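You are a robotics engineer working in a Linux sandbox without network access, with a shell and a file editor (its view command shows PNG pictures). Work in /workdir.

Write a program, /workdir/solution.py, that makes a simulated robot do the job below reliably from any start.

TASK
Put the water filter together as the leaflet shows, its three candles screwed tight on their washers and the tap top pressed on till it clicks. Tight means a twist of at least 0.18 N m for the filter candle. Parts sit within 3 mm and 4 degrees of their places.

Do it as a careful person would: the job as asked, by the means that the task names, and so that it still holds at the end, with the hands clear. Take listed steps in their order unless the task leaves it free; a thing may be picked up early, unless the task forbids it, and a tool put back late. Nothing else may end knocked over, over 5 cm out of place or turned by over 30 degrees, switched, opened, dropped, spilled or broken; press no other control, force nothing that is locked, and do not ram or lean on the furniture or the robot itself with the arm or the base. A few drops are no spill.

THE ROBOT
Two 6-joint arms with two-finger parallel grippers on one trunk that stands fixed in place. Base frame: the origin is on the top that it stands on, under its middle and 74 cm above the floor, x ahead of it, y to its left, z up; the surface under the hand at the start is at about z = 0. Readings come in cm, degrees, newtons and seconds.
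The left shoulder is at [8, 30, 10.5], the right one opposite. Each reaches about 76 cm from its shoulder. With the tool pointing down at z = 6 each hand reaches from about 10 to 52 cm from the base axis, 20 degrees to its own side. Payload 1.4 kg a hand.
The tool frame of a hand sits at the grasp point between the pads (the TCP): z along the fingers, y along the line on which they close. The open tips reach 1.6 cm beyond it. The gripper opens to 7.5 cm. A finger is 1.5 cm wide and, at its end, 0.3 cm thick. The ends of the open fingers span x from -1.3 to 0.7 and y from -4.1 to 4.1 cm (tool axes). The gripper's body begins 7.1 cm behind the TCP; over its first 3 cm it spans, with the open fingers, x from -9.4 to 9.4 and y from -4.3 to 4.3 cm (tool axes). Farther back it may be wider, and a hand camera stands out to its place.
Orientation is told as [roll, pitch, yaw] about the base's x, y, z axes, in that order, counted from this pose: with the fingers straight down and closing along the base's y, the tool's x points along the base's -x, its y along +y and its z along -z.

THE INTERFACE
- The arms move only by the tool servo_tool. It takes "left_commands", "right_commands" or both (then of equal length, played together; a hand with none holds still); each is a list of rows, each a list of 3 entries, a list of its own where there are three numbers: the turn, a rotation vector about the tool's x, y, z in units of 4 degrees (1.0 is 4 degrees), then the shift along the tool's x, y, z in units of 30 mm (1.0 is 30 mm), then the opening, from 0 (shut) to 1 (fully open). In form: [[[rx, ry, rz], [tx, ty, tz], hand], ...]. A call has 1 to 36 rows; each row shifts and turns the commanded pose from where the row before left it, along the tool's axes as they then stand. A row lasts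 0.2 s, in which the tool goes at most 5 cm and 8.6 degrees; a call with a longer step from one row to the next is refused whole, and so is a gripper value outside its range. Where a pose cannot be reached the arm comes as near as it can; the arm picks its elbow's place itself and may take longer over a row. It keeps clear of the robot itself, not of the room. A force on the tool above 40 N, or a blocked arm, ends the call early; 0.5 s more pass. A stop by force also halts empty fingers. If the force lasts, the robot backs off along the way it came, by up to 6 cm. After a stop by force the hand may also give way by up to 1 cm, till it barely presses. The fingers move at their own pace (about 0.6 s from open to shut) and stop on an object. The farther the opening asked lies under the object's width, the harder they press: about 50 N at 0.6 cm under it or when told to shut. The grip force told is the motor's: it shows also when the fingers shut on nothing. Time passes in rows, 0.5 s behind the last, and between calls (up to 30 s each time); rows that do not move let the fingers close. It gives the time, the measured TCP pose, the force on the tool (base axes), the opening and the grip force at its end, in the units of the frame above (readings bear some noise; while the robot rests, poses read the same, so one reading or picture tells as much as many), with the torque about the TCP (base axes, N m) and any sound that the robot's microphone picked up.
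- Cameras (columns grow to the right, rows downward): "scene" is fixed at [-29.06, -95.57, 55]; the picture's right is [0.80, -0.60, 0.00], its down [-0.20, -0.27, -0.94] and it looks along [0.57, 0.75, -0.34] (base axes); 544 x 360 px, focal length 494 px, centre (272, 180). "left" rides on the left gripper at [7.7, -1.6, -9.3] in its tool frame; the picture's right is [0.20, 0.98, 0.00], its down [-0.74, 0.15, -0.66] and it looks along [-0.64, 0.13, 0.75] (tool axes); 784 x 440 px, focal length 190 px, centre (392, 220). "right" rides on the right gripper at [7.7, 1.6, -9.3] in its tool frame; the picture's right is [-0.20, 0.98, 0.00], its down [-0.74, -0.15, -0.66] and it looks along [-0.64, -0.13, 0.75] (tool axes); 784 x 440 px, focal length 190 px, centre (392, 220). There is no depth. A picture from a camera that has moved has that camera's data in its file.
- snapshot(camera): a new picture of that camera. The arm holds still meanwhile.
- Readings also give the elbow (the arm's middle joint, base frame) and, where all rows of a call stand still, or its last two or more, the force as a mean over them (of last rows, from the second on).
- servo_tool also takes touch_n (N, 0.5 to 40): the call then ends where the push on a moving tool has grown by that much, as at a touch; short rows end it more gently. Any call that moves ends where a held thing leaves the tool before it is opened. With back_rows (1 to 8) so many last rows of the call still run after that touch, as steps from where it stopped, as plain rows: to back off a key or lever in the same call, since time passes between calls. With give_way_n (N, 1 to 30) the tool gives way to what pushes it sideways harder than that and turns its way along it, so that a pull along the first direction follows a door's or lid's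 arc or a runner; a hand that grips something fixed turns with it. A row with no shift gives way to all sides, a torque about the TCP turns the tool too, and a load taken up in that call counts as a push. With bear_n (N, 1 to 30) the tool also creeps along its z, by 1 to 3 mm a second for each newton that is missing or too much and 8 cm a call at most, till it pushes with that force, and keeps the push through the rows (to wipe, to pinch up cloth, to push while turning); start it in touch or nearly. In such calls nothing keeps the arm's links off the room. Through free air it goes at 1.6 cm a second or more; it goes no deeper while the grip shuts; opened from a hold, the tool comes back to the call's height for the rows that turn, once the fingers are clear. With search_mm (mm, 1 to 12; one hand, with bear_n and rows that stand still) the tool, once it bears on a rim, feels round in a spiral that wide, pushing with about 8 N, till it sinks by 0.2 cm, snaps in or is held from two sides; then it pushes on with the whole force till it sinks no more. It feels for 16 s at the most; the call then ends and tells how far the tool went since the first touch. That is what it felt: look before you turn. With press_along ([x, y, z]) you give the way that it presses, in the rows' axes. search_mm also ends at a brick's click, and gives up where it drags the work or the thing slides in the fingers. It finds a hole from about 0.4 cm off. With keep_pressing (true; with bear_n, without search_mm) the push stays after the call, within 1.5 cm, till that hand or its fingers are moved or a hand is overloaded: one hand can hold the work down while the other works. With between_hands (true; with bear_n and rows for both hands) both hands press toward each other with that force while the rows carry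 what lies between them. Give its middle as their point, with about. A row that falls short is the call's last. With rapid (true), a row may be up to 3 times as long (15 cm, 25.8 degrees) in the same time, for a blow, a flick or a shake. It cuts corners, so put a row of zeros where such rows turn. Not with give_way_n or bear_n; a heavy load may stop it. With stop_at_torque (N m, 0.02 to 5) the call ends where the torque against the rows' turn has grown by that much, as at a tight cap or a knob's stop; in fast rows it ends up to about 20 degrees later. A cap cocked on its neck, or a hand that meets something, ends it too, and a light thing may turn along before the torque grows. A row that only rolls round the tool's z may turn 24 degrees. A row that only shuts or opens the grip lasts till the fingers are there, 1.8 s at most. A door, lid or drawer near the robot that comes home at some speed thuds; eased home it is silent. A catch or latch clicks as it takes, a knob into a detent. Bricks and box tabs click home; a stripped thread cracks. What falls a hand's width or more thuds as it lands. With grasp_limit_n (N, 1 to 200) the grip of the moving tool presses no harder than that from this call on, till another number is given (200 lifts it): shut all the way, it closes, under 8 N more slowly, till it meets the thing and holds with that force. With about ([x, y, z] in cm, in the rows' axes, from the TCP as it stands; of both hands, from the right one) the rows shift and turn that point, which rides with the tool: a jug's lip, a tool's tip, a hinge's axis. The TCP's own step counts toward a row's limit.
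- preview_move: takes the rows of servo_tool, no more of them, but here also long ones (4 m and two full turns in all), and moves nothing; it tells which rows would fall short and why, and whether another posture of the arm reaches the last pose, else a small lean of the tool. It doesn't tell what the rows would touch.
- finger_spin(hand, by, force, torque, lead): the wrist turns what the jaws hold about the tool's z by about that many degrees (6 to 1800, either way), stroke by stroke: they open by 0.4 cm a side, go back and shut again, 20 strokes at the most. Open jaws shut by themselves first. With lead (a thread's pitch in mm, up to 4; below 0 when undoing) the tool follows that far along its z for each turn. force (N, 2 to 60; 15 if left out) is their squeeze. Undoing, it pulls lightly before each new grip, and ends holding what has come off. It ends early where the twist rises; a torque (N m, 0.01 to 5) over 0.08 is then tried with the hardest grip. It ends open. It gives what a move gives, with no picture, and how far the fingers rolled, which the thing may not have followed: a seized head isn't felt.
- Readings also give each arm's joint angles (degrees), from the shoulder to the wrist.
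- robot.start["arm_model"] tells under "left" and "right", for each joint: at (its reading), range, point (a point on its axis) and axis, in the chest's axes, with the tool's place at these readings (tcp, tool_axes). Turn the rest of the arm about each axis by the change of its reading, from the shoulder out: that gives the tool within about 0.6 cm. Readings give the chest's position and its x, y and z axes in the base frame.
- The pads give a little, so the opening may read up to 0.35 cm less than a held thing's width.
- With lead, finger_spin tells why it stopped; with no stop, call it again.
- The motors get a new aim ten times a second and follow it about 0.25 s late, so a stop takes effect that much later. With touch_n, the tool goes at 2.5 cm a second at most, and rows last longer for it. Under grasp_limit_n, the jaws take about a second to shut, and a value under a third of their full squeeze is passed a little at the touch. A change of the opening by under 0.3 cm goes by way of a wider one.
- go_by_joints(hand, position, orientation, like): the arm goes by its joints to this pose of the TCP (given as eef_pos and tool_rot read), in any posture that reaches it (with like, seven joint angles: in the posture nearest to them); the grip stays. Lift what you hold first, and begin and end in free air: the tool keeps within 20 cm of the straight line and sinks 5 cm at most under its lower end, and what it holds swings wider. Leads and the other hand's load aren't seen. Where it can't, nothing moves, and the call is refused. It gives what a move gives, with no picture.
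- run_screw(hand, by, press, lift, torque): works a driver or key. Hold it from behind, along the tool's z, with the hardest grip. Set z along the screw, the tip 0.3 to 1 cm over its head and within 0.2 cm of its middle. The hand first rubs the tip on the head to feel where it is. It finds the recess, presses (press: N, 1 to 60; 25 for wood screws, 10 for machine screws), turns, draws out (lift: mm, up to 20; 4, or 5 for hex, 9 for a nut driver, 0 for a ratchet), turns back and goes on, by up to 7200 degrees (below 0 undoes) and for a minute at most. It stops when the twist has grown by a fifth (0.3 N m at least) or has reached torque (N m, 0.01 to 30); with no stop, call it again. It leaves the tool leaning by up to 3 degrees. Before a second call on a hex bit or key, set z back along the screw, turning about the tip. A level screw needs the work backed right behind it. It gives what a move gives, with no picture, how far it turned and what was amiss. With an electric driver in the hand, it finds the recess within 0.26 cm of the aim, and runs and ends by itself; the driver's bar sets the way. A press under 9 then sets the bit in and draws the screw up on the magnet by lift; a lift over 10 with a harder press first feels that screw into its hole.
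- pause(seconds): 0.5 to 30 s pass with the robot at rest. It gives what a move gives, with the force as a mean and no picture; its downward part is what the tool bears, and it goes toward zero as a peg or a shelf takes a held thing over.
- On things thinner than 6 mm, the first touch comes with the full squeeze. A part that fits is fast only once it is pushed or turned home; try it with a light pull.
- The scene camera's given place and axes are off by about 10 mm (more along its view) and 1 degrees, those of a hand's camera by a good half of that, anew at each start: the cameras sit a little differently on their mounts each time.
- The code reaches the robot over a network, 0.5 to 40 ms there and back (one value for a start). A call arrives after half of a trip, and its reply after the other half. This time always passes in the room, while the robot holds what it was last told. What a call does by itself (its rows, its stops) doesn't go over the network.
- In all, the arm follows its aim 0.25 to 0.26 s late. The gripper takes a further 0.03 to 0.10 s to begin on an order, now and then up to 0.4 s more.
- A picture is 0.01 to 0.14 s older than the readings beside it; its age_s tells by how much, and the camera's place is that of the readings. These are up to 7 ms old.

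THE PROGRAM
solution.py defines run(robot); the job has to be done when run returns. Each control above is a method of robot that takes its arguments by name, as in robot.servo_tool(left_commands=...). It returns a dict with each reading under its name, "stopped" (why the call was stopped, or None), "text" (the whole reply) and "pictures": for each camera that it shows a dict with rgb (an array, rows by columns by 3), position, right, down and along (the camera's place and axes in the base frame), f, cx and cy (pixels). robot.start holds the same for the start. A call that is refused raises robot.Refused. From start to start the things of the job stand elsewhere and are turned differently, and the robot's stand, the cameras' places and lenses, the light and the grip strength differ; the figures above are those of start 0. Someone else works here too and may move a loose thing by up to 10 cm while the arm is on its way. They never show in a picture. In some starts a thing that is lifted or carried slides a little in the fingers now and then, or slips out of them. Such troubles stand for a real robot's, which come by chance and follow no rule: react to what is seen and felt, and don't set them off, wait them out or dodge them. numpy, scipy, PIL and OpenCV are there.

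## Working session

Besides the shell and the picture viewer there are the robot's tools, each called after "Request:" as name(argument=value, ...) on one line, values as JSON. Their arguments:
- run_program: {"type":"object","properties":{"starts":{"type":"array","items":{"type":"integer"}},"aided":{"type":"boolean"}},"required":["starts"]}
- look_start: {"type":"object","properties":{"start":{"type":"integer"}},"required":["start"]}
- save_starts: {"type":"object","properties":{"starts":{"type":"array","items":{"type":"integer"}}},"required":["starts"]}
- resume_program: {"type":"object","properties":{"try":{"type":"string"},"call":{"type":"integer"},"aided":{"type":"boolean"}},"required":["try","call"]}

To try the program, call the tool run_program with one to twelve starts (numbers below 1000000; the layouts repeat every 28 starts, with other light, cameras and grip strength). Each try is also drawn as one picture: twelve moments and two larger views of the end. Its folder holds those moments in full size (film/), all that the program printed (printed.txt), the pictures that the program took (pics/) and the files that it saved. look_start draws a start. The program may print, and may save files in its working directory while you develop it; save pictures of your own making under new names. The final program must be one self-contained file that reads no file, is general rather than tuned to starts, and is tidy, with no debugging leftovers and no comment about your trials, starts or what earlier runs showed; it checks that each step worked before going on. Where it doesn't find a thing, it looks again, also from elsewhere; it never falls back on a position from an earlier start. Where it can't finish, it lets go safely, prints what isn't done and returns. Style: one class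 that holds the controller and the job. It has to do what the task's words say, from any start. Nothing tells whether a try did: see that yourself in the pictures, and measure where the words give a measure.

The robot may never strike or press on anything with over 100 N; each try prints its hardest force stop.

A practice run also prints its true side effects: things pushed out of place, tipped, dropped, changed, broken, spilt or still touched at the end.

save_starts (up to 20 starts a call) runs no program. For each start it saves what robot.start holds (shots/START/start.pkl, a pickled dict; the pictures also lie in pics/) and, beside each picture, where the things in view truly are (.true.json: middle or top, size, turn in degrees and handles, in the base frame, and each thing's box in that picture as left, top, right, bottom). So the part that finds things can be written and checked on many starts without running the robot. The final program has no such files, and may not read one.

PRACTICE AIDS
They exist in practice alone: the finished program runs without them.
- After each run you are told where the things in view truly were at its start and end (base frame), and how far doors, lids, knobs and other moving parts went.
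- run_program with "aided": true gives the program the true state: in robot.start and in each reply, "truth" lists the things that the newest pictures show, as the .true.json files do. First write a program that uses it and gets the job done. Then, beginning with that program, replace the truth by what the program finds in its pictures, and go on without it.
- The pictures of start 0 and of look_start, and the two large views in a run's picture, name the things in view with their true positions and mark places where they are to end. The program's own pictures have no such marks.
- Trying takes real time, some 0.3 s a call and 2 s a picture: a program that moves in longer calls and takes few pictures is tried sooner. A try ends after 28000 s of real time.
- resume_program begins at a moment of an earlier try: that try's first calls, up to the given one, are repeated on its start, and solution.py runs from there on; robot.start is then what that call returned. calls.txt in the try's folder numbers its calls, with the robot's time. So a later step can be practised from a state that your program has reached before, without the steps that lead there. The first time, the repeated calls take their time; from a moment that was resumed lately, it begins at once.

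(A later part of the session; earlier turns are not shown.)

```bash
cd /workdir && cat src/c_vision.py src/d_class.py
```

```text
# ---------------------------------------------------------------- pictures of the parts

def tone(rgb):
    """Brightness and two hues on a log scale, so that the light cancels out of their differences."""
    log = np.log(rgb + 12.0)
    return np.stack([log.mean(-1) * 0.45, log[..., 2] - log[..., 0], (log[..., 0] - log[..., 1]) * 0.6], -1)


def project(view, points):
    return points[..., :2] / np.maximum(points[..., 2:], 1e-3) * view.focal + view.centre


def rays_through(view, camera, pixels):
    return unit(np.c_[(pixels - view.centre) / view.focal, np.ones(len(pixels))]) @ camera[:3, :3].T


def sample(image, pixels, border=cv2.BORDER_REPLICATE):
    pixels = np.clip(pixels, -9, 9999).astype("f4")
    return cv2.remap(image, pixels[..., 0], pixels[..., 1], cv2.INTER_LINEAR, borderMode=border)


def unhidden(view, pixels):
    """Which pixels lie in the picture and off the robot."""
    return sample(view.free, pixels[None], cv2.BORDER_CONSTANT)[0] > 0.5


def sharpness(way, height):
    """From 0 to 1: how well a camera at this height shows the table that far off."""
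    return np.clip((62 - np.hypot(way, height)) / 25, 0, 1) * np.clip(2.7 - way / height, 0, 1)


def band_normals(bands):
    along = unit(bands[:, 8:10] - bands[:, 6:8])
    return along[:, 1], -along[:, 0]


def band_hits(bands, eye, rays):
    """Both distances at which each ray meets each band, or infinity."""
    o = eye - bands[:, :3]
    oz, dz = (o * bands[:, 3:6]).sum(1), rays @ bands[:, 3:6].T
    A, B, C = 1 - dz * dz, rays @ o.T - dz * oz, (o * o).sum(1) - oz * oz
    nr, nz = band_normals(bands)
    e, g = nr * bands[:, 6] + nz * (bands[:, 7] - oz), nz * dz
    square = nr * nr * (B * B - A * C) + A * e * e + 2 * B * e * g + C * g * g
    root = abs(nr) * np.sqrt(np.maximum(square, 0))
    t = (np.array([-root, root]) - (nr * nr * B + e * g)) / (nr * nr * A - g * g + 1e-15)
    dr, dh = np.sqrt(np.maximum(A * t * t + 2 * B * t + C, 0)) - bands[:, 6], oz + t * dz - bands[:, 7]
    along, length = dh * nr - dr * nz, norm(bands[:, 8:10] - bands[:, 6:8], axis=1)
    hit = (square >= 0) & (t > 0) & (along >= 0) & (along <= length) & (abs(dr * nr + dh * nz) < 1e-3)
    return np.where(hit, t, np.inf)


def bounding_ball(kind):
    rings = SOLIDS[kind]
    half = rings[:, 5].max() / 2
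    return np.array([0, 0, half]), np.hypot((norm(rings[:, :2], axis=1) + rings[:, 3]).max(), half) + 0.1


def render(scene, eye, rays):
    """Colour and depth along the rays, and for each the scene's nearest entry (-1: none)."""
    depth = -eye[2] / np.minimum(rays[:, 2], -1e-3)
    paint = np.where((rays[:, 2] < -0.1) & (eye[0] + depth * rays[:, 0] < 76), WOOD, WALL)
    owner, panes = np.full(len(rays), -1), []
    for number, (kind, T) in enumerate(scene):
        centre, radius = bounding_ball(kind)
        way = apply(T, centre) - eye
        i = np.flatnonzero((way @ way - np.maximum(rays @ way, 0) ** 2) < radius ** 2)
        if not len(i):
            continue
        bands = SHAPES[kind]
        t, clear = band_hits(bands, apply(inv(T), eye), rays[i] @ T[:3, :3]), bands[:, 10] == CLEAR
        if clear.any():
            panes.append((number, i, t[:, :, clear]))
        t = np.where(clear, np.inf, t.min(0))
        nearer = t.min(1) < depth[i]
        i, t = i[nearer], t[nearer]
        depth[i], paint[i], owner[i] = t.min(1), bands[t.argmin(1), 10], number
    layers = np.zeros(len(rays))
    for number, i, t in panes:
        crossed = (t < depth[i, None]).sum((0, 2))
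        layers[i] += crossed
        owner[i[(crossed > 0) & (owner[i] < 0)]] = number
    through = TRANSMISSION ** layers[:, None]
    return through * COLOURS[paint] + (1 - through) * COLOURS[CLEAR], depth, owner


def outline(bands, eye):
    """Points and tangents of the rims and sides that may show as edges from the eye."""
    nr, nz = band_normals(bands)
    joined = np.r_[False, abs(bands[:-1, [0, 1, 2, 8, 9]] - bands[1:, [0, 1, 2, 6, 7]]).sum(1) < 1e-9, False]
    points, tangents = [], []
    for i, band in enumerate(bands):
        origin, axis, (r0, z0, r1, z1) = band[:3], band[3:6], band[6:10]
        ez = (eye - origin) @ axis
        u = eye - origin - ez * axis
        er = norm(u) + 1e-9
        u = u / er
        v = axis[[1, 2, 0]] * u[[2, 0, 1]] - axis[[2, 0, 1]] * u[[1, 2, 0]]
        step, length = 0.02 * np.hypot(er, ez - z0), np.hypot(r1 - r0, z1 - z0)
        cosine = (nr[i] * r0 - nz[i] * (ez - z0)) / (nr[i] * er + 1e-12)
        if length > 0.4 and abs(cosine) < 1 and nr[i] > 0:
            count = int(min(max(length / step, 2), 14))
            s = (np.arange(count)[:, None] + 0.5) / count
            for side in (-1, 1):
                w = cosine * u + side * np.sqrt(1 - cosine ** 2) * v
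                points.append(origin + w * (r0 + s * (r1 - r0)) + axis * (z0 + s * (z1 - z0)))
                tangents.append(np.tile((w * (r1 - r0) + axis * (z1 - z0)) / length, (count, 1)))
        for r, z, shared in [(r0, z0, joined[i])] + [(r1, z1, False)] * (not joined[i + 1]):
            if r < 0.05:
                continue
            count = int(min(max(6.3 * r / step, 12), 64))
            a = (np.arange(count)[:, None] + 0.5) * 2 * np.pi / count
            if shared:
                this, last = (nr[k] * (er * np.cos(a[:, 0]) - r) + nz[k] * (ez - z) > 0 for k in (i, i - 1))
                a = a[(this != last) | (this & (bands[i - 1, 10] != band[10]))]
            points.append(origin + axis * z + r * (np.cos(a) * u + np.sin(a) * v))
            tangents.append(np.cos(a) * v - np.sin(a) * u)
    return np.vstack(points), np.vstack(tangents)


def expected_edges(view, camera, kind, T, others):
    """The part's visible edge points, with their normals and the jumps of tone across them."""
    eye, M = camera[:3, 3], inv(camera) @ T
    points, tangents = outline(SHAPES[kind], apply(inv(T), eye))
    seen = apply(M, points)
    keep = (seen[:, 2] > 2) & unhidden(view, project(view, seen))
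    if keep.sum() < 8:
        return None
    points, seen, pixels = points[keep], seen[keep], project(view, seen[keep])
    normals = unit(project(view, seen + 0.01 * tangents[keep] @ M[:3, :3].T) - pixels) @ [[0, 1], [-1, 0]]
    probes = pixels[:, None] + np.array([-1.5, -0.02, 0.02, 1.5])[:, None] * normals[:, None]
    colour, depth, _ = render([(kind, T)] + others, eye, rays_through(view, camera, probes.reshape(-1, 2)))
    steps = np.diff(tone(colour).reshape(-1, 4, 3), axis=1)
    before, size, after = norm(steps, axis=2).T
    keep = (size > 0.09) & (before + after < 0.4 * size)
    keep &= depth.reshape(-1, 4)[:, 1:3].max(1) > norm(seen, axis=1) - 0.1
    return Record(points=points[keep], normals=normals[keep], jumps=steps[keep, 1]) if keep.sum() >= 8 else None


def pixel_motions(view, M, points):
    """Pixels of points in the frame M, and how they move with a small motion of that frame."""
    seen = apply(M, points)
    slopes = (M[:2, :3] - (seen[:, :2] / seen[:, 2:])[:, :, None] * M[2, :3]) * view.focal / seen[:, 2, None, None]
    return project(view, seen), np.concatenate([slopes, np.cross(points[:, None], slopes)], -1)


def edge_strength(view, pixels, normals, jumps, half=1.2):
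    """How much of each expected jump the picture shows at each of that edge's trial pixels."""
    step = sample(view.tone, pixels + half * normals[:, None]) - sample(view.tone, pixels - half * normals[:, None])
    size = norm(jumps, axis=1)[:, None]
    along = (step @ jumps[:, :, None])[..., 0] / size
    return (along - 0.35 * np.sqrt(np.maximum(np.einsum("ijk,ijk->ij", step, step) - along ** 2, 0))) / size


def edge_offsets(view, pixels, edges, reach):
    """How far along its normal each edge really lies, and whether it was found."""
    trials, normals = np.arange(-reach, reach + 0.1, 0.5), edges.normals[:, None]
    strength = edge_strength(view, pixels[:, None] + trials[:, None] * normals, edges.normals, edges.jumps)
    best = (strength * (1 - 0.4 * (trials / reach) ** 2)).argmax(1)
    found = (strength[np.arange(len(best)), best] > 0.2) & (best > 0) & (best < len(trials) - 1)
    offsets, window = trials[best], np.arange(-2, 2.1, 0.5)
    for _ in range(2):
        line = sample(view.rgb, pixels[:, None] + (offsets[:, None] + window)[..., None] * normals)
        rise = (line[:, -2:] - line[:, :2]).sum(1)
        weights = np.maximum((np.diff(line, axis=1) * rise[:, None]).sum(-1), 0) ** 2 + 1e-6
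        offsets = offsets + np.clip(weights @ (window[1:] - 0.25) / weights.sum(1), -0.7, 0.7)
    return offsets, found


def coarse_motion(view, M, edges, prior):
    """The small motion, out of those that the prior allows, that best lays the edges on the picture."""
    few = np.linspace(0, len(edges.points) - 1, min(len(edges.points), 64)).astype(int)
    pixels, motions = pixel_motions(view, M, edges.points[few])
    normals, root = edges.normals[few], np.linalg.cholesky(prior + 1e-12 * np.eye(6))
    _, sizes, ways = np.linalg.svd((normals[:, None] @ motions)[:, 0] @ root / np.sqrt(len(few)), full_matrices=False)
    step = 1.0
    while np.prod(2 * (3 * sizes // step) + 1) > 5000:
        step *= 1.15
    trials = grid(*[np.arange(-(3 * s // step), 3 * s // step + 1) * step / max(s, 1e-6) for s in sizes])
    trials = trials[norm(trials, axis=1) < 3.5]
    moves = trials @ ways @ root.T
    strength = edge_strength(view, pixels[:, None] + (motions @ moves.T).swapaxes(1, 2), normals,
                             edges.jumps[few], 1.2 * step)
    return moves[(np.clip(strength, -0.1, 0.5).mean(0) - 0.004 * (trials ** 2).sum(1)).argmax()], step


def fit_edges(view, M, edges_at, prior):
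    """Fits a model, expected at the pose M in the camera, to the picture.

    Gives its small motion, the information that the picture holds on that (matrix and
    vector), the number of edge points and the share of them that agree, and the same two
    for the marks: those points that show how the model is turned about its z.
    """
    edges = edges_at(np.eye(4))
    if edges is None:
        return None
    motion, step = coarse_motion(view, M, edges, prior)
    for reach in (1.5 + 1.5 * round(step), 3, 2):
        if reach > 2 and motion.any():
            edges = edges_at(as_pose(motion))
            if edges is None:
                return None
        pixels, motions = pixel_motions(view, M @ as_pose(motion), edges.points)
        rows = (edges.normals[:, None] @ motions)[:, 0]
        offsets, found = edge_offsets(view, pixels, edges, reach)
        wanted, blur = offsets + rows @ motion, np.hypot(0.55, 0.025 * norm(rows[:, :3], axis=1))
        for _ in range(4):
            weights = found / (1 + ((wanted - rows @ motion) * 3 / reach) ** 2) / blur ** 2
            matrix, vector = rows.T @ (rows * weights[:, None]), rows.T @ (weights * wanted)
            motion = prior @ solve(np.eye(6) + matrix @ prior, vector)
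    agree = found & (abs(wanted - rows @ motion) < 1.6 * blur)
    marks = abs(rows[:, 5]) > 1.5 * norm(rows[:, :3], axis=1)
    return Record(motion=motion, matrix=matrix, vector=vector, count=len(rows), marks=marks.sum(),
                  share=agree.sum() / (len(rows) + found.sum()) * 2,
                  marks_share=agree[marks].sum() / (marks.sum() + found[marks].sum() + 1e-9) * 2)


def best_turn(view, camera, kind, T, others):
    """The turn about its axis with which a part's off-centre features match the picture best."""
    support, fine = {0: 0}, np.arange(-5, 5.0)
    for yaw in range(0, PERIODS[kind], 10):
        M = inv(camera) @ T @ turn(2, yaw)
        edges = expected_edges(view, camera, kind, camera @ M, others)
        if edges:
            rows = (edges.normals[:, None] @ pixel_motions(view, M, edges.points)[1])[:, 0]
            marks = abs(rows[:, 5]) > 1.5 * norm(rows[:, :3], axis=1)
            if marks.any():
                pixels = project(view, apply(M @ turn(2, fine), edges.points[marks])).swapaxes(0, 1)
                strength = edge_strength(view, pixels, edges.normals[marks], edges.jumps[marks], 2)
                support.update(zip(yaw + fine, (np.clip(strength, -0.1, 0.5) - 0.12).sum(0)))
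    return max(support, key=support.get)


def finger_edges(view, mount, gap):
    """The dark outline of the fingers, for the camera at this mount."""
    pieces = finger_pieces(gap)
    corners = project(view, apply(inv(mount), pieces)).astype("f4")
    hulls = [cv2.convexHull(c, returnPoints=False)[:, 0] for c in corners]
    points, normals = [], []
    for piece, corner, hull in zip(pieces, corners, hulls):
        for a, b in zip(hull, np.roll(hull, -1)):
            normal = unit((corner[b] - corner[a])[::-1] * [1, -1])
            normal *= np.sign(normal @ (corner[a] - corner.mean(0)))
            count = int(norm(corner[b] - corner[a]) / 3) + 1
            for point in piece[a] + (np.arange(count)[:, None] + 0.5) / count * (piece[b] - piece[a]):
                outside = project(view, apply(inv(mount), point)) + normal
                if point[2] > -4.3 and outside[1] < view.centre[1] + 56 and all(
                        cv2.pointPolygonTest(c[h], tuple(outside), False) < 0 for c, h in zip(corners, hulls)):
                    points.append(point)
                    normals.append(normal)
    if len(points) < 8:
        return None
    return Record(points=np.array(points), normals=np.array(normals), jumps=np.tile([0.4, 0, 0], (len(points), 1)))


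# ---------------------------------------------------------------- the job

class Setback(Exception):
    """A step did not work out."""


ARM_ERRORS = 48
STATE_SIZE = 2 * (ARM_ERRORS + 6) + 6 * sum(COUNTS.values())
TABLE = grid(np.arange(-10, 85.0), np.arange(-75, 100.0)).reshape(95, 175, 2)


class FilterAssembly:
    """Estimates the scene, moves the arms and does the steps of the leaflet."""

    def __init__(self, robot):
        self.robot, self.reply, self.heard = robot, robot.start, ""
        self.covariance = np.zeros((STATE_SIZE, STATE_SIZE))
        self.arms, self.parts, self.sightings, self.round = {}, [], [], 0
        for number, hand in enumerate(SIDES):
            at, picture = number * (ARM_ERRORS + 6), robot.start["pictures"][hand]
            read = self.read_pose(hand)
            lens = shift(*picture["position"])
            lens[:3, :3] = Rotation.from_matrix(np.c_[picture["right"], picture["down"], picture["along"]]).as_matrix()
            camera = Record(parent=hand, pose=inv(read) @ lens, at=at + ARM_ERRORS)
            self.arms[hand] = Record(at=at, errors=np.zeros(ARM_ERRORS), camera=camera, aim=read, trim=np.zeros(6),
                                     q=joint_angles(hand, read), slack=np.zeros(6), gap=FULL_GAP, held=None)
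            self.covariance[at:at + 36, at:at + 36] = np.diag(JOINT_ERRORS.ravel() ** 2)
            for block, prior in ((36, spread(0.4, 0.8)), (42, spread(0.3, 1.5)), (ARM_ERRORS, spread(0.45, 0.4))):
                self.loosen(Record(at=at + block), prior)
        self.footprints, self.coverage = np.zeros(TABLE.shape[:2], bool), np.zeros(TABLE.shape[:2])
        self.wall = self.clutter = self.room = None

    # ------------------------------------------------------------ the estimate

    def read_pose(self, hand):
        roll, pitch, yaw = self.reply[hand + "_tool_rot"]
        return shift(*self.reply[hand + "_eef_pos"]) @ turn(2, yaw) @ turn(1, pitch) @ turn(0, roll) @ DOWN

    def true_frames(self, hand, q, slack=0):
        """Where the joints and the tool really are when the joints read q."""
        errors = self.arms[hand].errors
        foot = shoulder(hand) @ as_pose(errors[36:42]) @ inv(shoulder(hand))
        frames = link_frames(hand, q + (joint_error_terms(hand, q, slack) * errors[:36].reshape(6, 6)).sum(-2))
        frames[6] = frames[6] @ as_pose(errors[42:])
        return [foot @ T for T in frames]

    def joints_for(self, hand, T):
        """The joint readings at which the tool really is at T."""
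        read = T
        for _ in range(2):
            q = joint_angles(hand, read)
            read = link_frames(hand, q)[6] @ inv(self.true_frames(hand, q)[6]) @ T
        return joint_angles(hand, read)

    def locate(self, node):
        """Pose of a hand, camera or part (None: the room), and its small motion by the state's errors."""
        if node is None:
            return np.eye(4), np.zeros((6, STATE_SIZE))
        if not isinstance(node, str):
            T, J = self.locate(node.parent)
            T = T @ node.pose
            J[:, node.at:node.at + 6] += adjoint(T)
            return T, J
        arm, J = self.arms[node], np.zeros((6, STATE_SIZE))
        frames = self.true_frames(node, arm.q, arm.slack)
        by_joints = joint_twists(frames).T[:, None] * joint_error_terms(node, arm.q, arm.slack)
        J[:, arm.at:arm.at + ARM_ERRORS] = np.c_[by_joints.reshape(6, 36), adjoint(shoulder(node)), adjoint(frames[6])]
        return frames[6], J

    def pose(self, node):
        return self.locate(node)[0]

    def relative(self, node, origin):
        """Like locate, but seen from another node, with the small motion in the node's own frame."""
        (T, J), (T0, J0) = self.locate(node), self.locate(origin)
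        return inv(T0) @ T, adjoint(inv(T)) @ (J - J0)

    def learn(self, J, matrix, vector):
        """Kalman update with information on the small motion J @ errors."""
        PJ = self.covariance @ J.T
        gain = PJ @ inv(np.eye(len(J)) + matrix @ J @ PJ)
        step = gain @ vector
        self.covariance -= gain @ matrix @ PJ.T
        self.covariance = (self.covariance + self.covariance.T) / 2
        for arm in self.arms.values():
            arm.errors += step[arm.at:arm.at + ARM_ERRORS]
        for node in self.parts + [arm.camera for arm in self.arms.values()]:
            node.pose = node.pose @ as_pose(step[node.at:node.at + 6])

    def loosen(self, node, covariance):
        self.covariance[node.at:node.at + 6, node.at:node.at + 6] += covariance

    def put(self, part, parent, pose, covariance):
        """Forgets what was known of a part's pose and starts from this one."""
        part.parent, part.pose, part.missed = parent, pose, 0
        self.covariance[part.at:part.at + 6], self.covariance[:, part.at:part.at + 6] = 0, 0
        self.loosen(part, covariance)

    def attach(self, part, parent):
        """From now on the part moves with this parent."""
        part.pose, J = self.relative(part, parent)
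        A = np.eye(STATE_SIZE)
        A[part.at:part.at + 6] = J
        part.parent, self.covariance = parent, A @ self.covariance @ A.T

    def take_reading(self, reply, hand, path):
        """Follows an arm that was led along these joint angles and has come to rest."""
        self.reply, self.heard, arm = reply, self.heard + (reply.get("heard") or ""), self.arms[hand]
        q = joint_angles(hand, self.read_pose(hand))
        if abs(q - arm.q).max() > 0.15 or len(path) > 2:
            for change in np.diff([arm.q, *path[:-2], q], axis=0):
                arm.slack = np.clip(arm.slack + change / 0.3, -1, 1)
            kept, drift = 0.9 * np.exp(-abs(q - arm.q).max() / 25), slice(arm.at + 30, arm.at + 36)
            arm.errors[30:36] *= kept
            self.covariance[drift] *= kept
            self.covariance[:, drift] *= kept
            self.covariance[drift, drift] += (1 - kept ** 2) * np.diag(JOINT_DRIFT ** 2)
        arm.q = q

    def all_of(self, kind):
        return [part for part in self.parts if part.kind == kind]
```

```bash
cd /workdir && cat src/e_seeing.py
```

```text
    # ------------------------------------------------------------ seeing

    def make_view(self, hand, picture):
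        rgb = picture["rgb"].astype("f4")
        view = Record(hand=hand, rgb=rgb, focal=picture["f"], centre=np.array([picture["cx"], picture["cy"]]) - 0.5,
                      tone=cv2.GaussianBlur(tone(rgb).astype("f4"), (0, 0), 0.6))
        self.mask_robot(view)
        return view

    def mask_robot(self, view):
        """Marks the pixels that neither this hand nor the arms can cover."""
        mount, mask = self.arms[view.hand].camera.pose, np.zeros(view.rgb.shape[:2], "u1")
        body = grid([-8, 1], [-4.5, 4.5], [-6.2, -12])
        roots = [np.vstack([piece, piece[4:] * [1, 1, 0] - [0, 0, 7]])
                 for piece in finger_pieces(self.reply[view.hand + "_finger_gap"])[1::2]]
        for piece in [body, *roots, *finger_pieces(self.reply[view.hand + "_finger_gap"])]:
            corners = project(view, apply(inv(mount), piece))
            cv2.fillConvexPoly(mask, cv2.convexHull(corners.round().astype("i4")), 1)
        mask = cv2.dilate(mask, np.ones((5, 5), "u1"))
        self.arms[view.hand].sight = Record(focal=view.focal, centre=view.centre, free=1 - mask.astype("f4"))
        spheres = np.vstack([POLE_SPHERES] + [self.arm_spheres(hand, arm.q, hand != view.hand)
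                                              for hand, arm in self.arms.items()])
        rays = unit(np.c_[(grid(*map(np.arange, np.array(mask.shape[::-1]) // 4)) * 4 + 1.5 - view.centre) / view.focal,
                          np.ones(mask.size // 16)])
        centres = apply(inv(self.pose(self.arms[view.hand].camera)), spheres[:, :3])
        reach = (centres ** 2).sum(1) - (spheres[:, 3] + 0.8) ** 2
        covered = (rays @ centres[reach > 0].T > np.sqrt(reach[reach > 0])).any(1)
        mask |= covered.reshape(mask.shape[1] // 4, -1).T.repeat(4, 0).repeat(4, 1)
        view.free = cv2.erode(1 - mask, np.ones((3, 3), "u1"), borderValue=0).astype("f4")

    def scene(self, without=None):
        return [(part.kind, self.pose(part)) for part in self.parts if part is not without]

    def find_mount(self, view):
        """Finds where the camera sits on the hand, from the outline of the fingers."""
        camera, gap = self.arms[view.hand].camera, self.reply[view.hand + "_finger_gap"]
        M, J = self.relative(view.hand, camera)
        fit = fit_edges(view, M, lambda D: finger_edges(view, inv(M @ D), gap), J @ self.covariance @ J.T)
        if fit and fit.share > 0.5:
            soften = inv(np.eye(6) + fit.matrix @ spread(0.02, 0.2))
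            self.learn(J, soften @ fit.matrix, soften @ fit.vector)
            self.mask_robot(view)

    def fit_part(self, view, part):
        """Fits a part where the estimate expects it; None if too little of it is in view."""
        camera = self.arms[view.hand].camera
        (M, J), C, others = self.relative(part, camera), self.pose(camera), self.scene(part)
        centre, radius = bounding_ball(part.kind)
        way = apply(inv(M), np.zeros(3)) - centre
        if apply(M, centre)[2] < 0.2 * norm(way) - radius or norm(way) > 50 + 6 * radius:
            return None
        blur = (0.012 + 0.0008 * norm(way)) * (1.5 if part.kind == "tank" else 1)
        noise = spread(blur, blur / radius / DEG)
        noise[:3, :3] += np.outer(way, way) * (blur / SOLIDS[part.kind][0, 3]) ** 2
        noise = adjoint(shift(*centre)) @ noise @ adjoint(shift(*centre)).T
        prior = J @ self.covariance @ J.T + noise
        fit = fit_edges(view, M, lambda D: expected_edges(view, C, part.kind, C @ M @ D, others), prior)
        if fit:
            soften = inv(np.eye(6) + fit.matrix @ noise)
            fit.J, fit.matrix, fit.vector = J, soften @ fit.matrix, soften @ fit.vector
            fit.pose, fit.surprise = C @ M @ as_pose(fit.motion), fit.motion @ solve(prior, fit.motion)
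            fit.colours = self.colour_share(view, C, part.kind, fit.pose, others)
            fit.askew = part.kind in PERIODS and fit.marks >= 10 and fit.marks_share < 0.45
            fit.good = fit.share > 0.6 and fit.colours > 0.6 and fit.surprise < 30 and not fit.askew
            fit.absent = fit.share < 0.45 or fit.colours < 0.45
        return fit

    def colour_share(self, view, camera, kind, T, others):
        """The share of a part's pixels that have the hue that they should."""
        centre, radius = bounding_ball(kind)
        around = grid(*[np.linspace(-radius, radius, 20)] * 2, [0])
        pixels = project(view, apply(inv(camera) @ T, centre) + around)
        pixels = pixels[unhidden(view, pixels)]
        if len(pixels):
            colour, _, owner = render([(kind, T)] + others, camera[:3, 3], rays_through(view, camera, pixels))
            own = (owner == 0) & np.isfinite(colour[:, 0])
            if own.any():
                off = sample(view.tone, pixels[None, own])[0] - tone(colour[own])
                return (norm(off * [0.7, 1, 1], axis=1) < 0.3 + 0.3 * abs(tone(colour[own])[:, 1])).mean()
        return 1.0

    def look(self, hand, picture=None):
        """Takes a picture and brings the parts in it up to date; view.fits tells how each fitted."""
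        view = self.make_view(hand, picture or self.robot.snapshot(camera=hand)["pictures"][hand])
        if not self.arms[hand].held and len(self.sightings) < 12:
            self.find_mount(view)
        view.fits = {}
        for part in sorted(self.parts, key=lambda p: -SOLIDS[p.kind][0, 3] + 5 * (p.kind == "tank")):
            fit = view.fits[part.at] = self.fit_part(view, part)
            if fit and fit.good:
                self.learn(fit.J, fit.matrix, fit.vector)
                part.missed = 0
            elif fit and (fit.absent and fit.count > 12 or fit.askew):
                part.missed += 1
        if len(self.parts) < sum(COUNTS.values()) or any(part.missed and not part.parent for part in self.parts):
            self.detect(view)
        self.note("look", hand, view)
        return view

    def colour_masks(self, view):
        """Pictures of where each colour shows, off the robot and the known parts."""
        bright, blue, red = np.moveaxis(view.tone, -1, 0)
        wood = (blue < -0.2) & (blue > -0.75) & (red > 0.045) & (red < 0.25)
        level = np.median(bright[wood]) if wood.any() else 2.0
        masks = {"wood": wood, "red": (red > 0.35) & (blue + 1.9 * red > -0.15), "blue": blue > 0.5,
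                 "black": (bright < level - 0.13) & (abs(blue - 0.05) < 0.25),
                 "white": (bright > level + 0.06) & (abs(blue) < 0.2) & (red < 0.045),
                 "pale": (bright > level + 0.1) & (blue > -0.2) & (blue < 0.55),
                 "tinted": (blue > -0.1) & (blue < 0.5) & (abs(bright - level) < 0.18)}
        known, to_camera = np.zeros(wood.shape, "u1"), inv(self.pose(self.arms[view.hand].camera))
        circle = turn(2, np.arange(0, 360, 20))[:, :3, 0]
        for part in self.parts:
            for x, y, _, radius, *heights in SOLIDS[part.kind] if not part.missed else []:
                seen = apply(to_camera @ self.pose(part), np.vstack([circle * radius + [x, y, z] for z in heights]))
                if seen[:, 2].min() > 0.5:
                    cv2.fillConvexPoly(known, cv2.convexHull(project(view, seen).round().astype("i4")), 1)
        masks["open"] = (view.free > 0) & (known == 0)
        return {name: (mask & masks["open"]).astype("f4") for name, mask in masks.items()}

    def from_above(self, view, camera, image, cells, height):
        seen = apply(inv(camera), np.dstack([cells, np.full(cells.shape[:2], height)]))
        return sample(image, project(view, seen), cv2.BORDER_CONSTANT)

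    def likely_places(self, view, masks, kind):
        """Places on the table where the picture shows something like this kind of part."""
        colour, height, inner, outer = MARKS[kind]
        step, camera = np.clip(outer / 4, 0.3, 1), self.pose(self.arms[view.hand].camera)
        xs, ys = np.arange(-3, 74, step), np.arange(-45, 85, step)
        cells = grid(xs, ys).reshape(len(xs), len(ys), 2)
        radii = np.hypot(*np.meshgrid(*[np.arange(-7 - outer // step, 8 + outer // step) * step] * 2))
        ring, around = (radii >= inner) & (radii <= outer), (radii > 1.3 * outer) & (radii < 1.3 * outer + 3 * step)
        kernel = ring / ring.sum() - 0.8 * around / around.sum()
        score = cv2.filter2D(self.from_above(view, camera, masks[colour], cells, height), -1, kernel)
        score[norm(cells - camera[:2, 3], axis=-1) > min(2.5 * (camera[2, 3] - height), 35 + 4 * outer)] = 0
        for _ in range(2 + COUNTS[kind]):
            best = np.unravel_index(score.argmax(), score.shape)
            if score[best] < 0.3:
                return
            yield cells[best]
            score[norm(cells - cells[best], axis=-1) < max(1.2 * outer, 3)] = 0

    def try_place(self, view, part, place):
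        """Fits a part that may stand about here, turned any way."""
        slack = 0.3 + 0.15 * MARKS[part.kind][3] * (2 if part.kind == "tank" else 1)
        self.put(part, None, shift(*place, 0), spread([slack, slack, 0.02], [0.1, 0.1, 0]))
        fit = self.fit_part(view, part)
        if not fit or fit.share < 0.4:
            return None
        camera, yaw = self.pose(self.arms[view.hand].camera), heading(fit.pose[:2, 0])
        if part.kind in PERIODS:
            yaw += best_turn(view, camera, part.kind, fit.pose, self.scene(part))
        centre = bounding_ball(part.kind)[0]
        eye, sight = camera[:3, 3], apply(fit.pose, centre) - camera[:3, 3]
        place = (eye + sight * (centre[2] - eye[2]) / min(sight[2], -1))[:2]
        self.put(part, None, shift(*place, 0) @ turn(2, yaw), spread([0.5, 0.5, 0.02], [0.1, 0.1, 2]))
        fit = self.fit_part(view, part)
        if not fit or part.kind in PERIODS and (fit.marks < 14 or fit.marks_share < 0.62):
            return None
        return fit

    def detect(self, view):
        """Searches a picture for the parts that are not known, or not where they were."""
        masks = self.colour_masks(view)
        for kind in SHAPES:
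            for place in self.likely_places(view, masks, kind):
                lost = [p for p in self.all_of(kind) if p.missed and p.parent is None]
                if len(self.all_of(kind)) == COUNTS[kind] and not lost:
                    break
                if any(norm(self.pose(p)[:2, 3] - place) < SOLIDS[p.kind][0, 3] + SOLIDS[kind][0, 3] - 0.5
                       for p in self.parts if p.parent is None and p not in lost):
                    continue
                near = min(lost, key=lambda p: norm(p.pose[:2, 3] - place), default=None)
                if near and len(self.all_of(kind)) < COUNTS[kind] and norm(near.pose[:2, 3] - place) > 12:
                    near = None
                free = set(range(2 * (ARM_ERRORS + 6), STATE_SIZE, 6)) - {p.at for p in self.parts}
                part = near or Record(kind=kind, at=min(free), seat=None)
                before = dict(vars(part)), self.covariance.copy()
                fit = self.try_place(view, part, place)
                self.note("try", view, part, place, fit)
                if fit and fit.good and min(fit.share, fit.colours) > 0.7 and fit.count > 9 + 0.7 * MARKS[kind][3] ** 2:
                    self.parts += [] if near else [part]
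                    self.loosen(part, spread([20, 20, 0], 0))
                    self.learn(fit.J, fit.matrix, fit.vector)
                    view.fits[part.at] = fit
                    masks = self.colour_masks(view)
                else:
                    vars(part).update(before[0])
                    self.covariance = before[1]

    def note(self, *what):
        pass

    def scan(self, hand, picture=None):
        """Looks, and keeps what the picture tells of the room."""
        view, arm = self.look(hand, picture), self.arms[hand]
        masks, camera = self.colour_masks(view), self.pose(arm.camera)
        self.sightings.append(Record(hand=hand, q=arm.q, round=self.round, focal=view.focal, centre=view.centre,
                                     wood=masks["wood"], open=masks["open"]))
        shown = self.from_above(view, camera, masks["open"], TABLE, 0) > 0.9
        self.coverage += shown * sharpness(norm(TABLE - camera[:2, 3], axis=-1), camera[2, 3])
        if not self.round:
            self.map_room()

    def map_room(self, exploring=True):
        """Finds the side wall, and the heights of whatever else hides the table top."""
        levels = [0, 3, 6, 10, 15, 20]
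        bare, shown = np.zeros((len(levels), *TABLE.shape[:2]), bool), 0
        for view in self.sightings:
            camera = self.true_frames(view.hand, view.q)[6] @ self.arms[view.hand].camera.pose
            near = norm(TABLE - camera[:2, 3], axis=-1) < 3 * camera[2, 3]
            shown = shown + (near & (self.from_above(view, camera, view.open, TABLE, 0) > 0.9))
            for i, level in enumerate(levels):
                bare[i] |= near & (self.from_above(view, camera, view.wood, TABLE, level) > 0.9)
        for part in self.parts:
            for x, y, _, radius, *_ in SOLIDS[part.kind][:3] if part.parent is None else []:
                self.footprints |= norm(TABLE - apply(part.pose, (x, y, 0))[:2], axis=-1) < radius + 2.5
        bare[0] = cv2.morphologyEx(bare[0].astype("u1"), cv2.MORPH_OPEN, np.ones((2, 2), "u1"))
        wooden = bare[0, 15:75].sum(0) > 4 + 0.25 * (shown[15:75] > 0).sum(0)
        self.wall = TABLE[0, wooden, 1].max(initial=42)
        unknown = ~bare[0] & ~self.footprints & (TABLE[..., 0] > 15) & (TABLE[..., 1] < self.wall - 2)
        hidden = cv2.morphologyEx((unknown & (shown > 0)).astype("u1"), cv2.MORPH_OPEN, np.ones((5, 5), "u1")) > 0
        # What cannot be seen over, like the leaflet, is taken to lean back from its foot.
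        slope = np.zeros(hidden.shape)
        for i in range(1, len(slope)):
            slope[i] = (slope[i - 1] + 1.55) * hidden[i]
        if exploring:
            slope[cv2.morphologyEx(unknown.astype("u1"), cv2.MORPH_OPEN, np.ones((9, 9), "u1")) > 0] = 18
        self.clutter = np.minimum(slope, np.where(bare.any(0), np.take(levels, bare.argmax(0)), 30))
        self.room = None
```

```bash
cd /workdir && cat src/f_moving.py src/g_planning.py
```

```text
    # ------------------------------------------------------------ keeping clear

    def arm_spheres(self, hand, q, with_hand=True, gap=None):
        """Spheres that fill an arm, links first, for one or many sets of joint readings."""
        frames = self.true_frames(hand, q)
        groups = dict(LINK_SPHERES)
        if with_hand:
            groups[6] = hand_spheres(hand, self.arms[hand].gap if gap is None else gap)
        return np.concatenate([np.concatenate([apply(frames[i], s[:, :3]), np.broadcast_to(
            s[:, 3:], q.shape[:-1] + (len(s), 1))], -1) for i, s in groups.items()], -2)

    def clearance(self, hand, q, gap=None, load=None, ignore=(), fine=0.0):
        """Least distance of the arm and its load (part, pose in the hand) from everything else, for each q.

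        In fine work the other arm is parked, and the fingers may come that much nearer than the rest.
        """
        spheres, links = self.arm_spheres(hand, q, True, gap), sum(map(len, LINK_SPHERES.values()))
        upper_arm, tool = spheres[:, None, :8], spheres[:, links:][:, ::-3, None]
        least = (norm((tool - upper_arm)[..., :3], axis=-1) - tool[..., 3] - upper_arm[..., 3]).min((1, 2)) - 1
        if load:
            shell = part_spheres(load[0].kind)
            spheres = np.hstack([spheres, np.dstack([apply(self.true_frames(hand, q)[6] @ load[1], shell[:, :3]),
                                                     np.tile(shell[:, 3], (len(q), 1))])])
        spheres = spheres[:, len(LINK_SPHERES[0]):]
        points, radii = spheres[..., :3], spheres[..., 3]
        gaps = np.minimum(points[..., 2] + 0.7 * (radii < 0.65), self.wall - 1 - points[..., 1])
        if self.room is None:
            self.room = distance_transform_edt(np.arange(1, 46) > self.clutter[..., None]) - 0.7
        cells = np.clip((points - [*TABLE[0, 0], 1]).round().astype(int), 0, np.array(self.room.shape) - 1)
        gaps = np.minimum(gaps, self.room[tuple(np.moveaxis(cells, -1, 0))] + 9 * (not self.clutter.any())) - radii
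        other = OTHER[hand]
        balls = np.vstack([POLE_SPHERES, self.arm_spheres(other, PARKED[other] if fine else self.arms[other].q)])
        balls = balls[(balls[:, 3] > 1) | (np.arange(len(balls)) % 4 == 0)] + [0, 0, 0, 1]
        rings = [np.c_[balls[:, :2], -9 + 0 * balls[:, 3], balls[:, 3], balls[:, 2:3] + balls[:, 3:] * [-0.8, 0.8]]]
        for part in self.parts:
            if part not in ignore and part is not self.arms[hand].held and not (load and part is load[0]):
                T, solids = self.pose(part), SOLIDS[part.kind]
                rings.append(np.c_[apply(T, solids[:, :3] * [1, 1, 0])[:, :2], solids[:, 2:4], solids[:, 4:] + T[2, 3]])
        points, radii, gaps = points.reshape(-1, 3), radii.ravel(), gaps.ravel()
        for x, y, inner, outer, bottom, top in np.vstack(rings):
            i = np.flatnonzero(abs(points[:, 1] - y) < outer + radii + 4)
            r, z = np.hypot(points[i, 0] - x, points[i, 1] - y), points[i, 2]
            dr, dz = np.maximum(inner - r, r - outer), np.maximum(bottom - z, z - top)
            distance = np.hypot(np.maximum(dr, 0), np.maximum(dz, 0)) + np.minimum(np.maximum(dr, dz), 0)
            gaps[i] = np.minimum(gaps[i], distance - radii[i])
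        least = np.minimum(least, (gaps + fine * (radii < 0.65)).reshape(len(q), -1).min(1))
        return np.minimum(np.minimum(least, 0.6 * (joint_margin(q) - 1)), 4)

    def load(self, hand):
        held = self.arms[hand].held
        return held and (held, held.pose)

    def route(self, hand, goal):
        """Joint angles of the corners of a free path to the goal's joint angles, or None."""
        start, load = self.arms[hand].q, self.load(hand)
        ends = np.array([start, goal])
        tools = self.true_frames(hand, ends)[6]
        rng, count = np.random.default_rng(0), 400
        mix, side = rng.random((3, count)), rng.integers(0, 2, count)
        swing = np.where(mix[0] < 0.5, ends[side, 0], start[0] + (goal[0] - start[0]) * (2.6 * mix[0] - 1.45))
        radius = norm(tools[:, :2, 3] - shoulder(hand)[:2, 3], axis=1)[side] * np.where(mix[1] < 0.4, 1, 0.4 + 0.7 * mix[1])
        height = tools[side, 2, 3] + mix[2] ** 1.5 * (max(tools[:, 2, 3].max() + 8, 32) - tools[side, 2, 3])
        yaw = (heading(tools[:, :2, 1]) - 90 - ends[:, 0])[side] * (mix[0] < 0.4)
        tilt = lean(tools)[side] + rng.uniform(0, 1, count) ** 2 * 35
        vias = self.joints_for(hand, shift(*shoulder(hand)[:2, 3], 0) @ turn(2, swing) @ shift(radius, 0, height)
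                               @ tool_pose(yaw, np.minimum(tilt, 65)))
        nodes = np.vstack([ends, vias[self.clearance(hand, vias, load=load) > 2][:90]])
        at_ends = self.clearance(hand, ends, load=load)
        lengths = norm((nodes[:, None] - nodes) * [1, 1, 0.8, 0.5, 0.4, 0.3], axis=-1) + 12
        checked = set()
        for _ in range(300):
            before = dijkstra(lengths, indices=1, return_predecessors=True)[1]
            if before[0] < 0:
                break
            path = [0]
            while path[-1] != 1:
                path.append(before[path[-1]])
            for a, b in set(zip(path, path[1:])) - checked:
                qs = np.linspace(nodes[a], nodes[b], int(lengths[a, b] / 2))
                way = self.true_frames(hand, qs)[6][:, None, :3, 3] - tools[:, :3, 3]
                wanted = np.minimum((at_ends - 0.3 + 0.15 * norm(way, axis=-1)).min(1), 1.8)
                if (self.clearance(hand, qs, load=load) < wanted).any():
                    lengths[a, b] = lengths[b, a] = 0
                    break
                checked.add((a, b))
            else:
                return nodes[path]
        return None

    # ------------------------------------------------------------ moving

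    def play(self, hand, poses, **options):
        """Leads a hand through poses, given as its readings would be; tells why it was stopped, if it was."""
        arm = self.arms[hand]
        for first in range(0, len(poses), 36):
            chunk = np.array(poses[first:first + 36])
            steps = [as_motion(step) for step in inv([arm.aim, *chunk[:-1]]) @ chunk]
            rows = [[(s[3:] / (4 * DEG)).tolist(), (s[:3] / 3).tolist(), float(arm.gap / FULL_GAP)] for s in steps]
            reply = self.robot.servo_tool(**{hand + "_commands": rows}, **options)
            self.take_reading(reply, hand, joint_angles(hand, chunk))
            arm.aim = chunk[-1]
            if reply["stopped"]:
                arm.aim = self.read_pose(hand)
                return reply["stopped"]
        return None

    def go(self, hand, goal, speed=1.0):
        """Takes the tool to the pose by a free path."""
        arm, corners = self.arms[hand], self.route(hand, self.joints_for(hand, goal))
        if corners is None:
            raise Setback("no free path for the %s hand" % hand)
        corners[0], poses = joint_angles(hand, arm.aim), []
        for a, b in zip(corners, corners[1:]):
            fine = link_frames(hand, np.linspace(a, b, 13))[6]
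            steps = np.array([as_motion(step) for step in inv(fine[:-1]) @ fine[1:]])
            rows = 12 * 1.57 * max(norm(steps[:, :3], axis=1).max() / 4.2, norm(steps[:, 3:], axis=1).max() / (7.8 * DEG))
            share = (1 - np.cos(np.linspace(0, np.pi, int(rows / speed) + 3)[1:, None])) / 2
            poses += list(link_frames(hand, a + share * (b - a))[6])
        arm.trim = np.zeros(6)
        stopped = self.play(hand, poses)
        if stopped or norm((self.read_pose(hand) - arm.aim)[:3, 3]) > 2:
            arm.aim = self.read_pose(hand)
            raise Setback("the %s hand did not arrive (%s)" % (hand, stopped))
        self.note_trailing(hand, 0.6)

    def line(self, hand, goal, step=1.0):
        """Readings along a straight line to the pose, in steps of at most this length."""
        arm = self.arms[hand]
        end = link_frames(hand, self.joints_for(hand, goal) + arm.trim)[6]
        motion = as_motion(inv(arm.aim) @ end)
        count = int(max(norm(motion[:3]) / step, norm(motion[3:]) / DEG / min(6 * step, 7))) + 1
        return [arm.aim @ as_pose(motion * (k + 1) / count) for k in range(count)]

    def slide(self, hand, goal, step=1.0, **options):
        return self.play(hand, self.line(hand, goal, step), **options)

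    def settle(self, hand, goal, step=1.0):
        """Slides to the pose through free air."""
        stopped = self.slide(hand, goal, step)
        if stopped:
            raise Setback("the %s hand was stopped (%s)" % (hand, stopped))
        self.note_trailing(hand, 0.35)

    def note_trailing(self, hand, weight):
        """The soft joints rest a little off their aim; later moves allow for that."""
        arm = self.arms[hand]
        arm.trim += weight * np.clip(joint_angles(hand, arm.aim) - arm.q - arm.trim, -1.5, 1.5)

    def set_gap(self, hand, gap, **options):
        self.arms[hand].gap = gap
        self.play(hand, [self.arms[hand].aim], **options)

    def rise(self, hand, height):
        """Straight up, tilting outward no more than the joints need."""
        start, poses = self.pose(hand), []
        outward = turn(2, self.arms[hand].q[0])
        tilts = outward @ turn(1, -np.arange(0, 50.0)) @ inv(outward)
        for z in np.linspace(start[2, 3], height, 12)[1:]:
            q = self.joints_for(hand, shift(*start[:2, 3], z) @ tilts @ shift(*-start[:3, 3]) @ start)
            poses.append(link_frames(hand, q[np.minimum(joint_margin(q), 6).argmax()])[6])
        self.play(hand, poses)

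    def stations(self, hand, spots):
        """Tool poses for rows of swing, radius, height and yaw, each as upright as the joints allow."""
        swing, radius, height, yaw = spots.T[..., None]
        T = (shift(*shoulder(hand)[:2, 3], 0) @ turn(2, swing) @ shift(radius, 0, height)
             @ tool_pose(yaw, np.arange(-8, 56, 5.0)))
        q = joint_angles(hand, T @ inv(as_pose(self.arms[hand].errors[42:])))
        return T[np.arange(len(T)), np.minimum(joint_margin(q), 9).argmax(1)]

    def look_for(self, wanted, hands=SIDES):
        """Scans from the place that best shows the table cells with these weights."""
        cells, weights = TABLE[::3, ::3][wanted[::3, ::3] > 0.01], wanted[::3, ::3][wanted[::3, ::3] > 0.01]
        options = []
        for hand in hands:
            arm = self.arms[hand]
            tools = self.stations(hand, grid(np.arange(-90, 91, 15), [17, 25, 33, 42], [14, 19, 25], [-40, 0, 40]))
            cameras = tools @ arm.camera.pose
            seen = apply(inv(cameras), np.c_[cells, np.ones(len(cells))])
            way, height = cameras[:, None, :2, 3] - cells, cameras[:, 2, 3, None]
            shown = sample(arm.sight.free, project(arm.sight, seen) * 1.1 - 0.1 * arm.sight.centre, cv2.BORDER_CONSTANT)
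            for kind, T in self.scene():
                if SOLIDS[kind][:, 5].max() > 5:
                    along = np.clip(((T[:2, 3] - cells) * way).sum(-1) / (way ** 2).sum(-1), 0,
                                    (T[2, 3] + SOLIDS[kind][:, 5].max()) / height)
                    shown *= norm(cells + along[..., None] * way - T[:2, 3], axis=-1) > SOLIDS[kind][0, 3]
            q = self.joints_for(hand, tools)
            gain = (shown * sharpness(norm(way, axis=-1), height)) @ weights / (1 + abs(q - arm.q).max(1) / 300)
            for earlier in self.sightings:
                gain[(abs(q - earlier.q).max(1) < 8) & (earlier.hand == hand) & (earlier.round == self.round)] *= 0.3
            free = np.flatnonzero(self.clearance(hand, q, load=self.load(hand)) > 2.5)
            options += [(gain[i], hand, tools[i]) for i in free]
        for _, hand, tool in sorted(options, key=lambda option: -option[0])[:6]:
            try:
                self.go(hand, tool)
            except Setback:
                continue
            self.scan(hand)
            return

    def survey(self):
        """Looks round until all parts are found and both cameras have seen them from several sides."""
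        for hand in SIDES:
            self.scan(hand, self.robot.start["pictures"][hand])
        for hand in SIDES:
            self.rise(hand, 24)
            self.scan(hand)
        for count in range(24):
            if count >= 6 and len(self.parts) == sum(COUNTS.values()):
                break
            self.look_for(self.unseen(), [list(SIDES)[count % 2]] if count < 6 else SIDES)
        self.map_room(exploring=False)

    def unseen(self):
        """How little each cell of the table within reach has been seen in this round of looking."""
        x, y = np.moveaxis(TABLE, -1, 0)
        return (x > 0) * (x < 68) * (y > -40) * (y < self.wall) * (np.hypot(x - 6, abs(y) - 30) > 9) * 0.3 ** self.coverage

    def search(self, part):
        """Looks from new places, first round where the part was, until it is seen again."""
        self.round, self.coverage = self.round + 1, np.zeros(TABLE.shape[:2])
        near = norm(TABLE - self.pose(part)[:2, 3], axis=-1) < 12 + SOLIDS[part.kind][0, 3]
        for _ in range(12):
            if not part.missed:
                return
            self.look_for(self.unseen() * (near + 0.03))
        raise Setback("the %s is nowhere to be seen" % part.kind)

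    def park(self, hand):
        """Folds an arm away, which leaves the table to the other."""
        if abs(self.arms[hand].q - PARKED[hand]).max() > 4:
            self.go(hand, self.true_frames(hand, PARKED[hand])[6])

    # ------------------------------------------------------------ choosing grips

    def ease(self, hand, part, T, rises):
        """For each side, tilt and yaw: how freely the hand can hold the part at these heights over T."""
        grip = GRIPS[part.kind]
        sides, tilts, yaws = grid([1, -1], TILTS, YAWS).T
        tools = shift(*T[:3, 3]) @ turn(2, yaws) @ grip_pose(part.kind, tilts, sides)
        ease = np.where((sides > 0) | (grip.radius > 0), 2.0, -1)
        for up in rises:
            i = np.flatnonzero(ease > 0)
            q = self.joints_for(hand, shift(0, 0, up) @ tools[i])
            i, q = i[joint_margin(q) > 1], q[joint_margin(q) > 1]
            before, ease = ease[i], np.full(len(ease), -1.0)
            if len(i):
                ease[i] = np.minimum(before, self.clearance(hand, q, grip.width + grip.play, ignore=[part], fine=1.4))
        away = (yaws - heading(T[:2, 3] - shoulder(hand)[:2, 3]) + 180) % 360 - 180
        comfort = 1 - (abs(away) / 150) ** 1.5 - abs(tilts - 14) / 100
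        return np.where(ease > 0, ease * (0.6 + 0.4 * comfort), -1).reshape(2, len(TILTS), len(YAWS))

    def seat_rises(self, part):
        """Heights over its seat at which a part must be held."""
        return [0.3, 10 if part.kind == "tank" else SEATS[part.kind].entry + 1.8]

    def best_grip(self, hand, part, picks, places, turned=None):
        """The easiest way to take a part and to set it down, given the ease of each."""
        both = np.minimum(picks[..., None], places[:, :, None]) + 0.2 * (picks[..., None] + places[:, :, None])
        if turned is not None:
            both[:, :, abs((YAWS - YAWS[:, None] - turned + 60) % 120 - 60) > 5] = -9
        side, tilt, pick, place = np.unravel_index(both.argmax(), both.shape)
        return Record(hand=hand, ease=both.max() / 1.4, grip=grip_pose(part.kind, TILTS[tilt], 1 - 2 * side),
                      tilt=TILTS[tilt], pick_yaw=YAWS[pick], place_yaw=YAWS[place])

    def direct_plan(self, part, seat):
        T, U = self.pose(part), self.seat_pose(seat)
        turned = heading(U[:2, 0]) - heading(T[:2, 0]) if part.kind == "deck" else None
        plans = [self.best_grip(hand, part, self.ease(hand, part, T, [0, 5]),
                                self.ease(hand, part, U, self.seat_rises(part)), turned) for hand in SIDES]
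        return max(plans, key=lambda plan: plan.ease + 0.3 * (plan.hand == "left" and plan.ease > 0.6))

    def free_spots(self, part):
        """Places on the table with room round them for the part, the roomiest first."""
        room = distance_transform_edt((self.clutter == 0) & (TABLE[..., 1] < self.wall) & (TABLE[..., 0] > 14))
        for other in self.parts:
            for x, y, _, radius, *_ in SOLIDS[other.kind] if other is not part and not other.parent else []:
                room = np.minimum(room, norm(TABLE - apply(other.pose, (x, y, 0))[:2], axis=-1) - radius)
        room = room[::3, ::3] - SOLIDS[part.kind][0, 3]
        spots, room = TABLE[::3, ::3][room > 2.5], room[room > 2.5]
        way = norm(spots - self.pose(part)[:2, 3], axis=1) + 2 * abs(norm(spots - [6, 30], axis=1) - 40)
        return spots[np.argsort(way / 10 - np.minimum(room, 6))]

    def relay_plan(self, part, seat):
        """A way to set the part down on the table, at a spot from which a hand can take it to its seat."""
        picks = {hand: self.ease(hand, part, self.pose(part), [0, 5]) for hand in SIDES}
        places = {hand: self.ease(hand, part, self.seat_pose(seat), self.seat_rises(part)) for hand in SIDES}
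        best = Record(ease=-9)
        for spot in self.free_spots(part)[:60]:
            there = {hand: self.ease(hand, part, shift(*spot, 0), [0, 5]) for hand in SIDES}
            plan = max((self.best_grip(h, part, picks[h], there[h]) for h in SIDES), key=lambda plan: plan.ease)
            plan.ease = min(plan.ease, max(self.best_grip(h, part, there[h], places[h]).ease for h in SIDES))
            if plan.ease > best.ease:
                best, plan.seat = plan, Record(on=None, pose=shift(*spot, 0))
            if best.ease > 1.2:
                break
        return best
```

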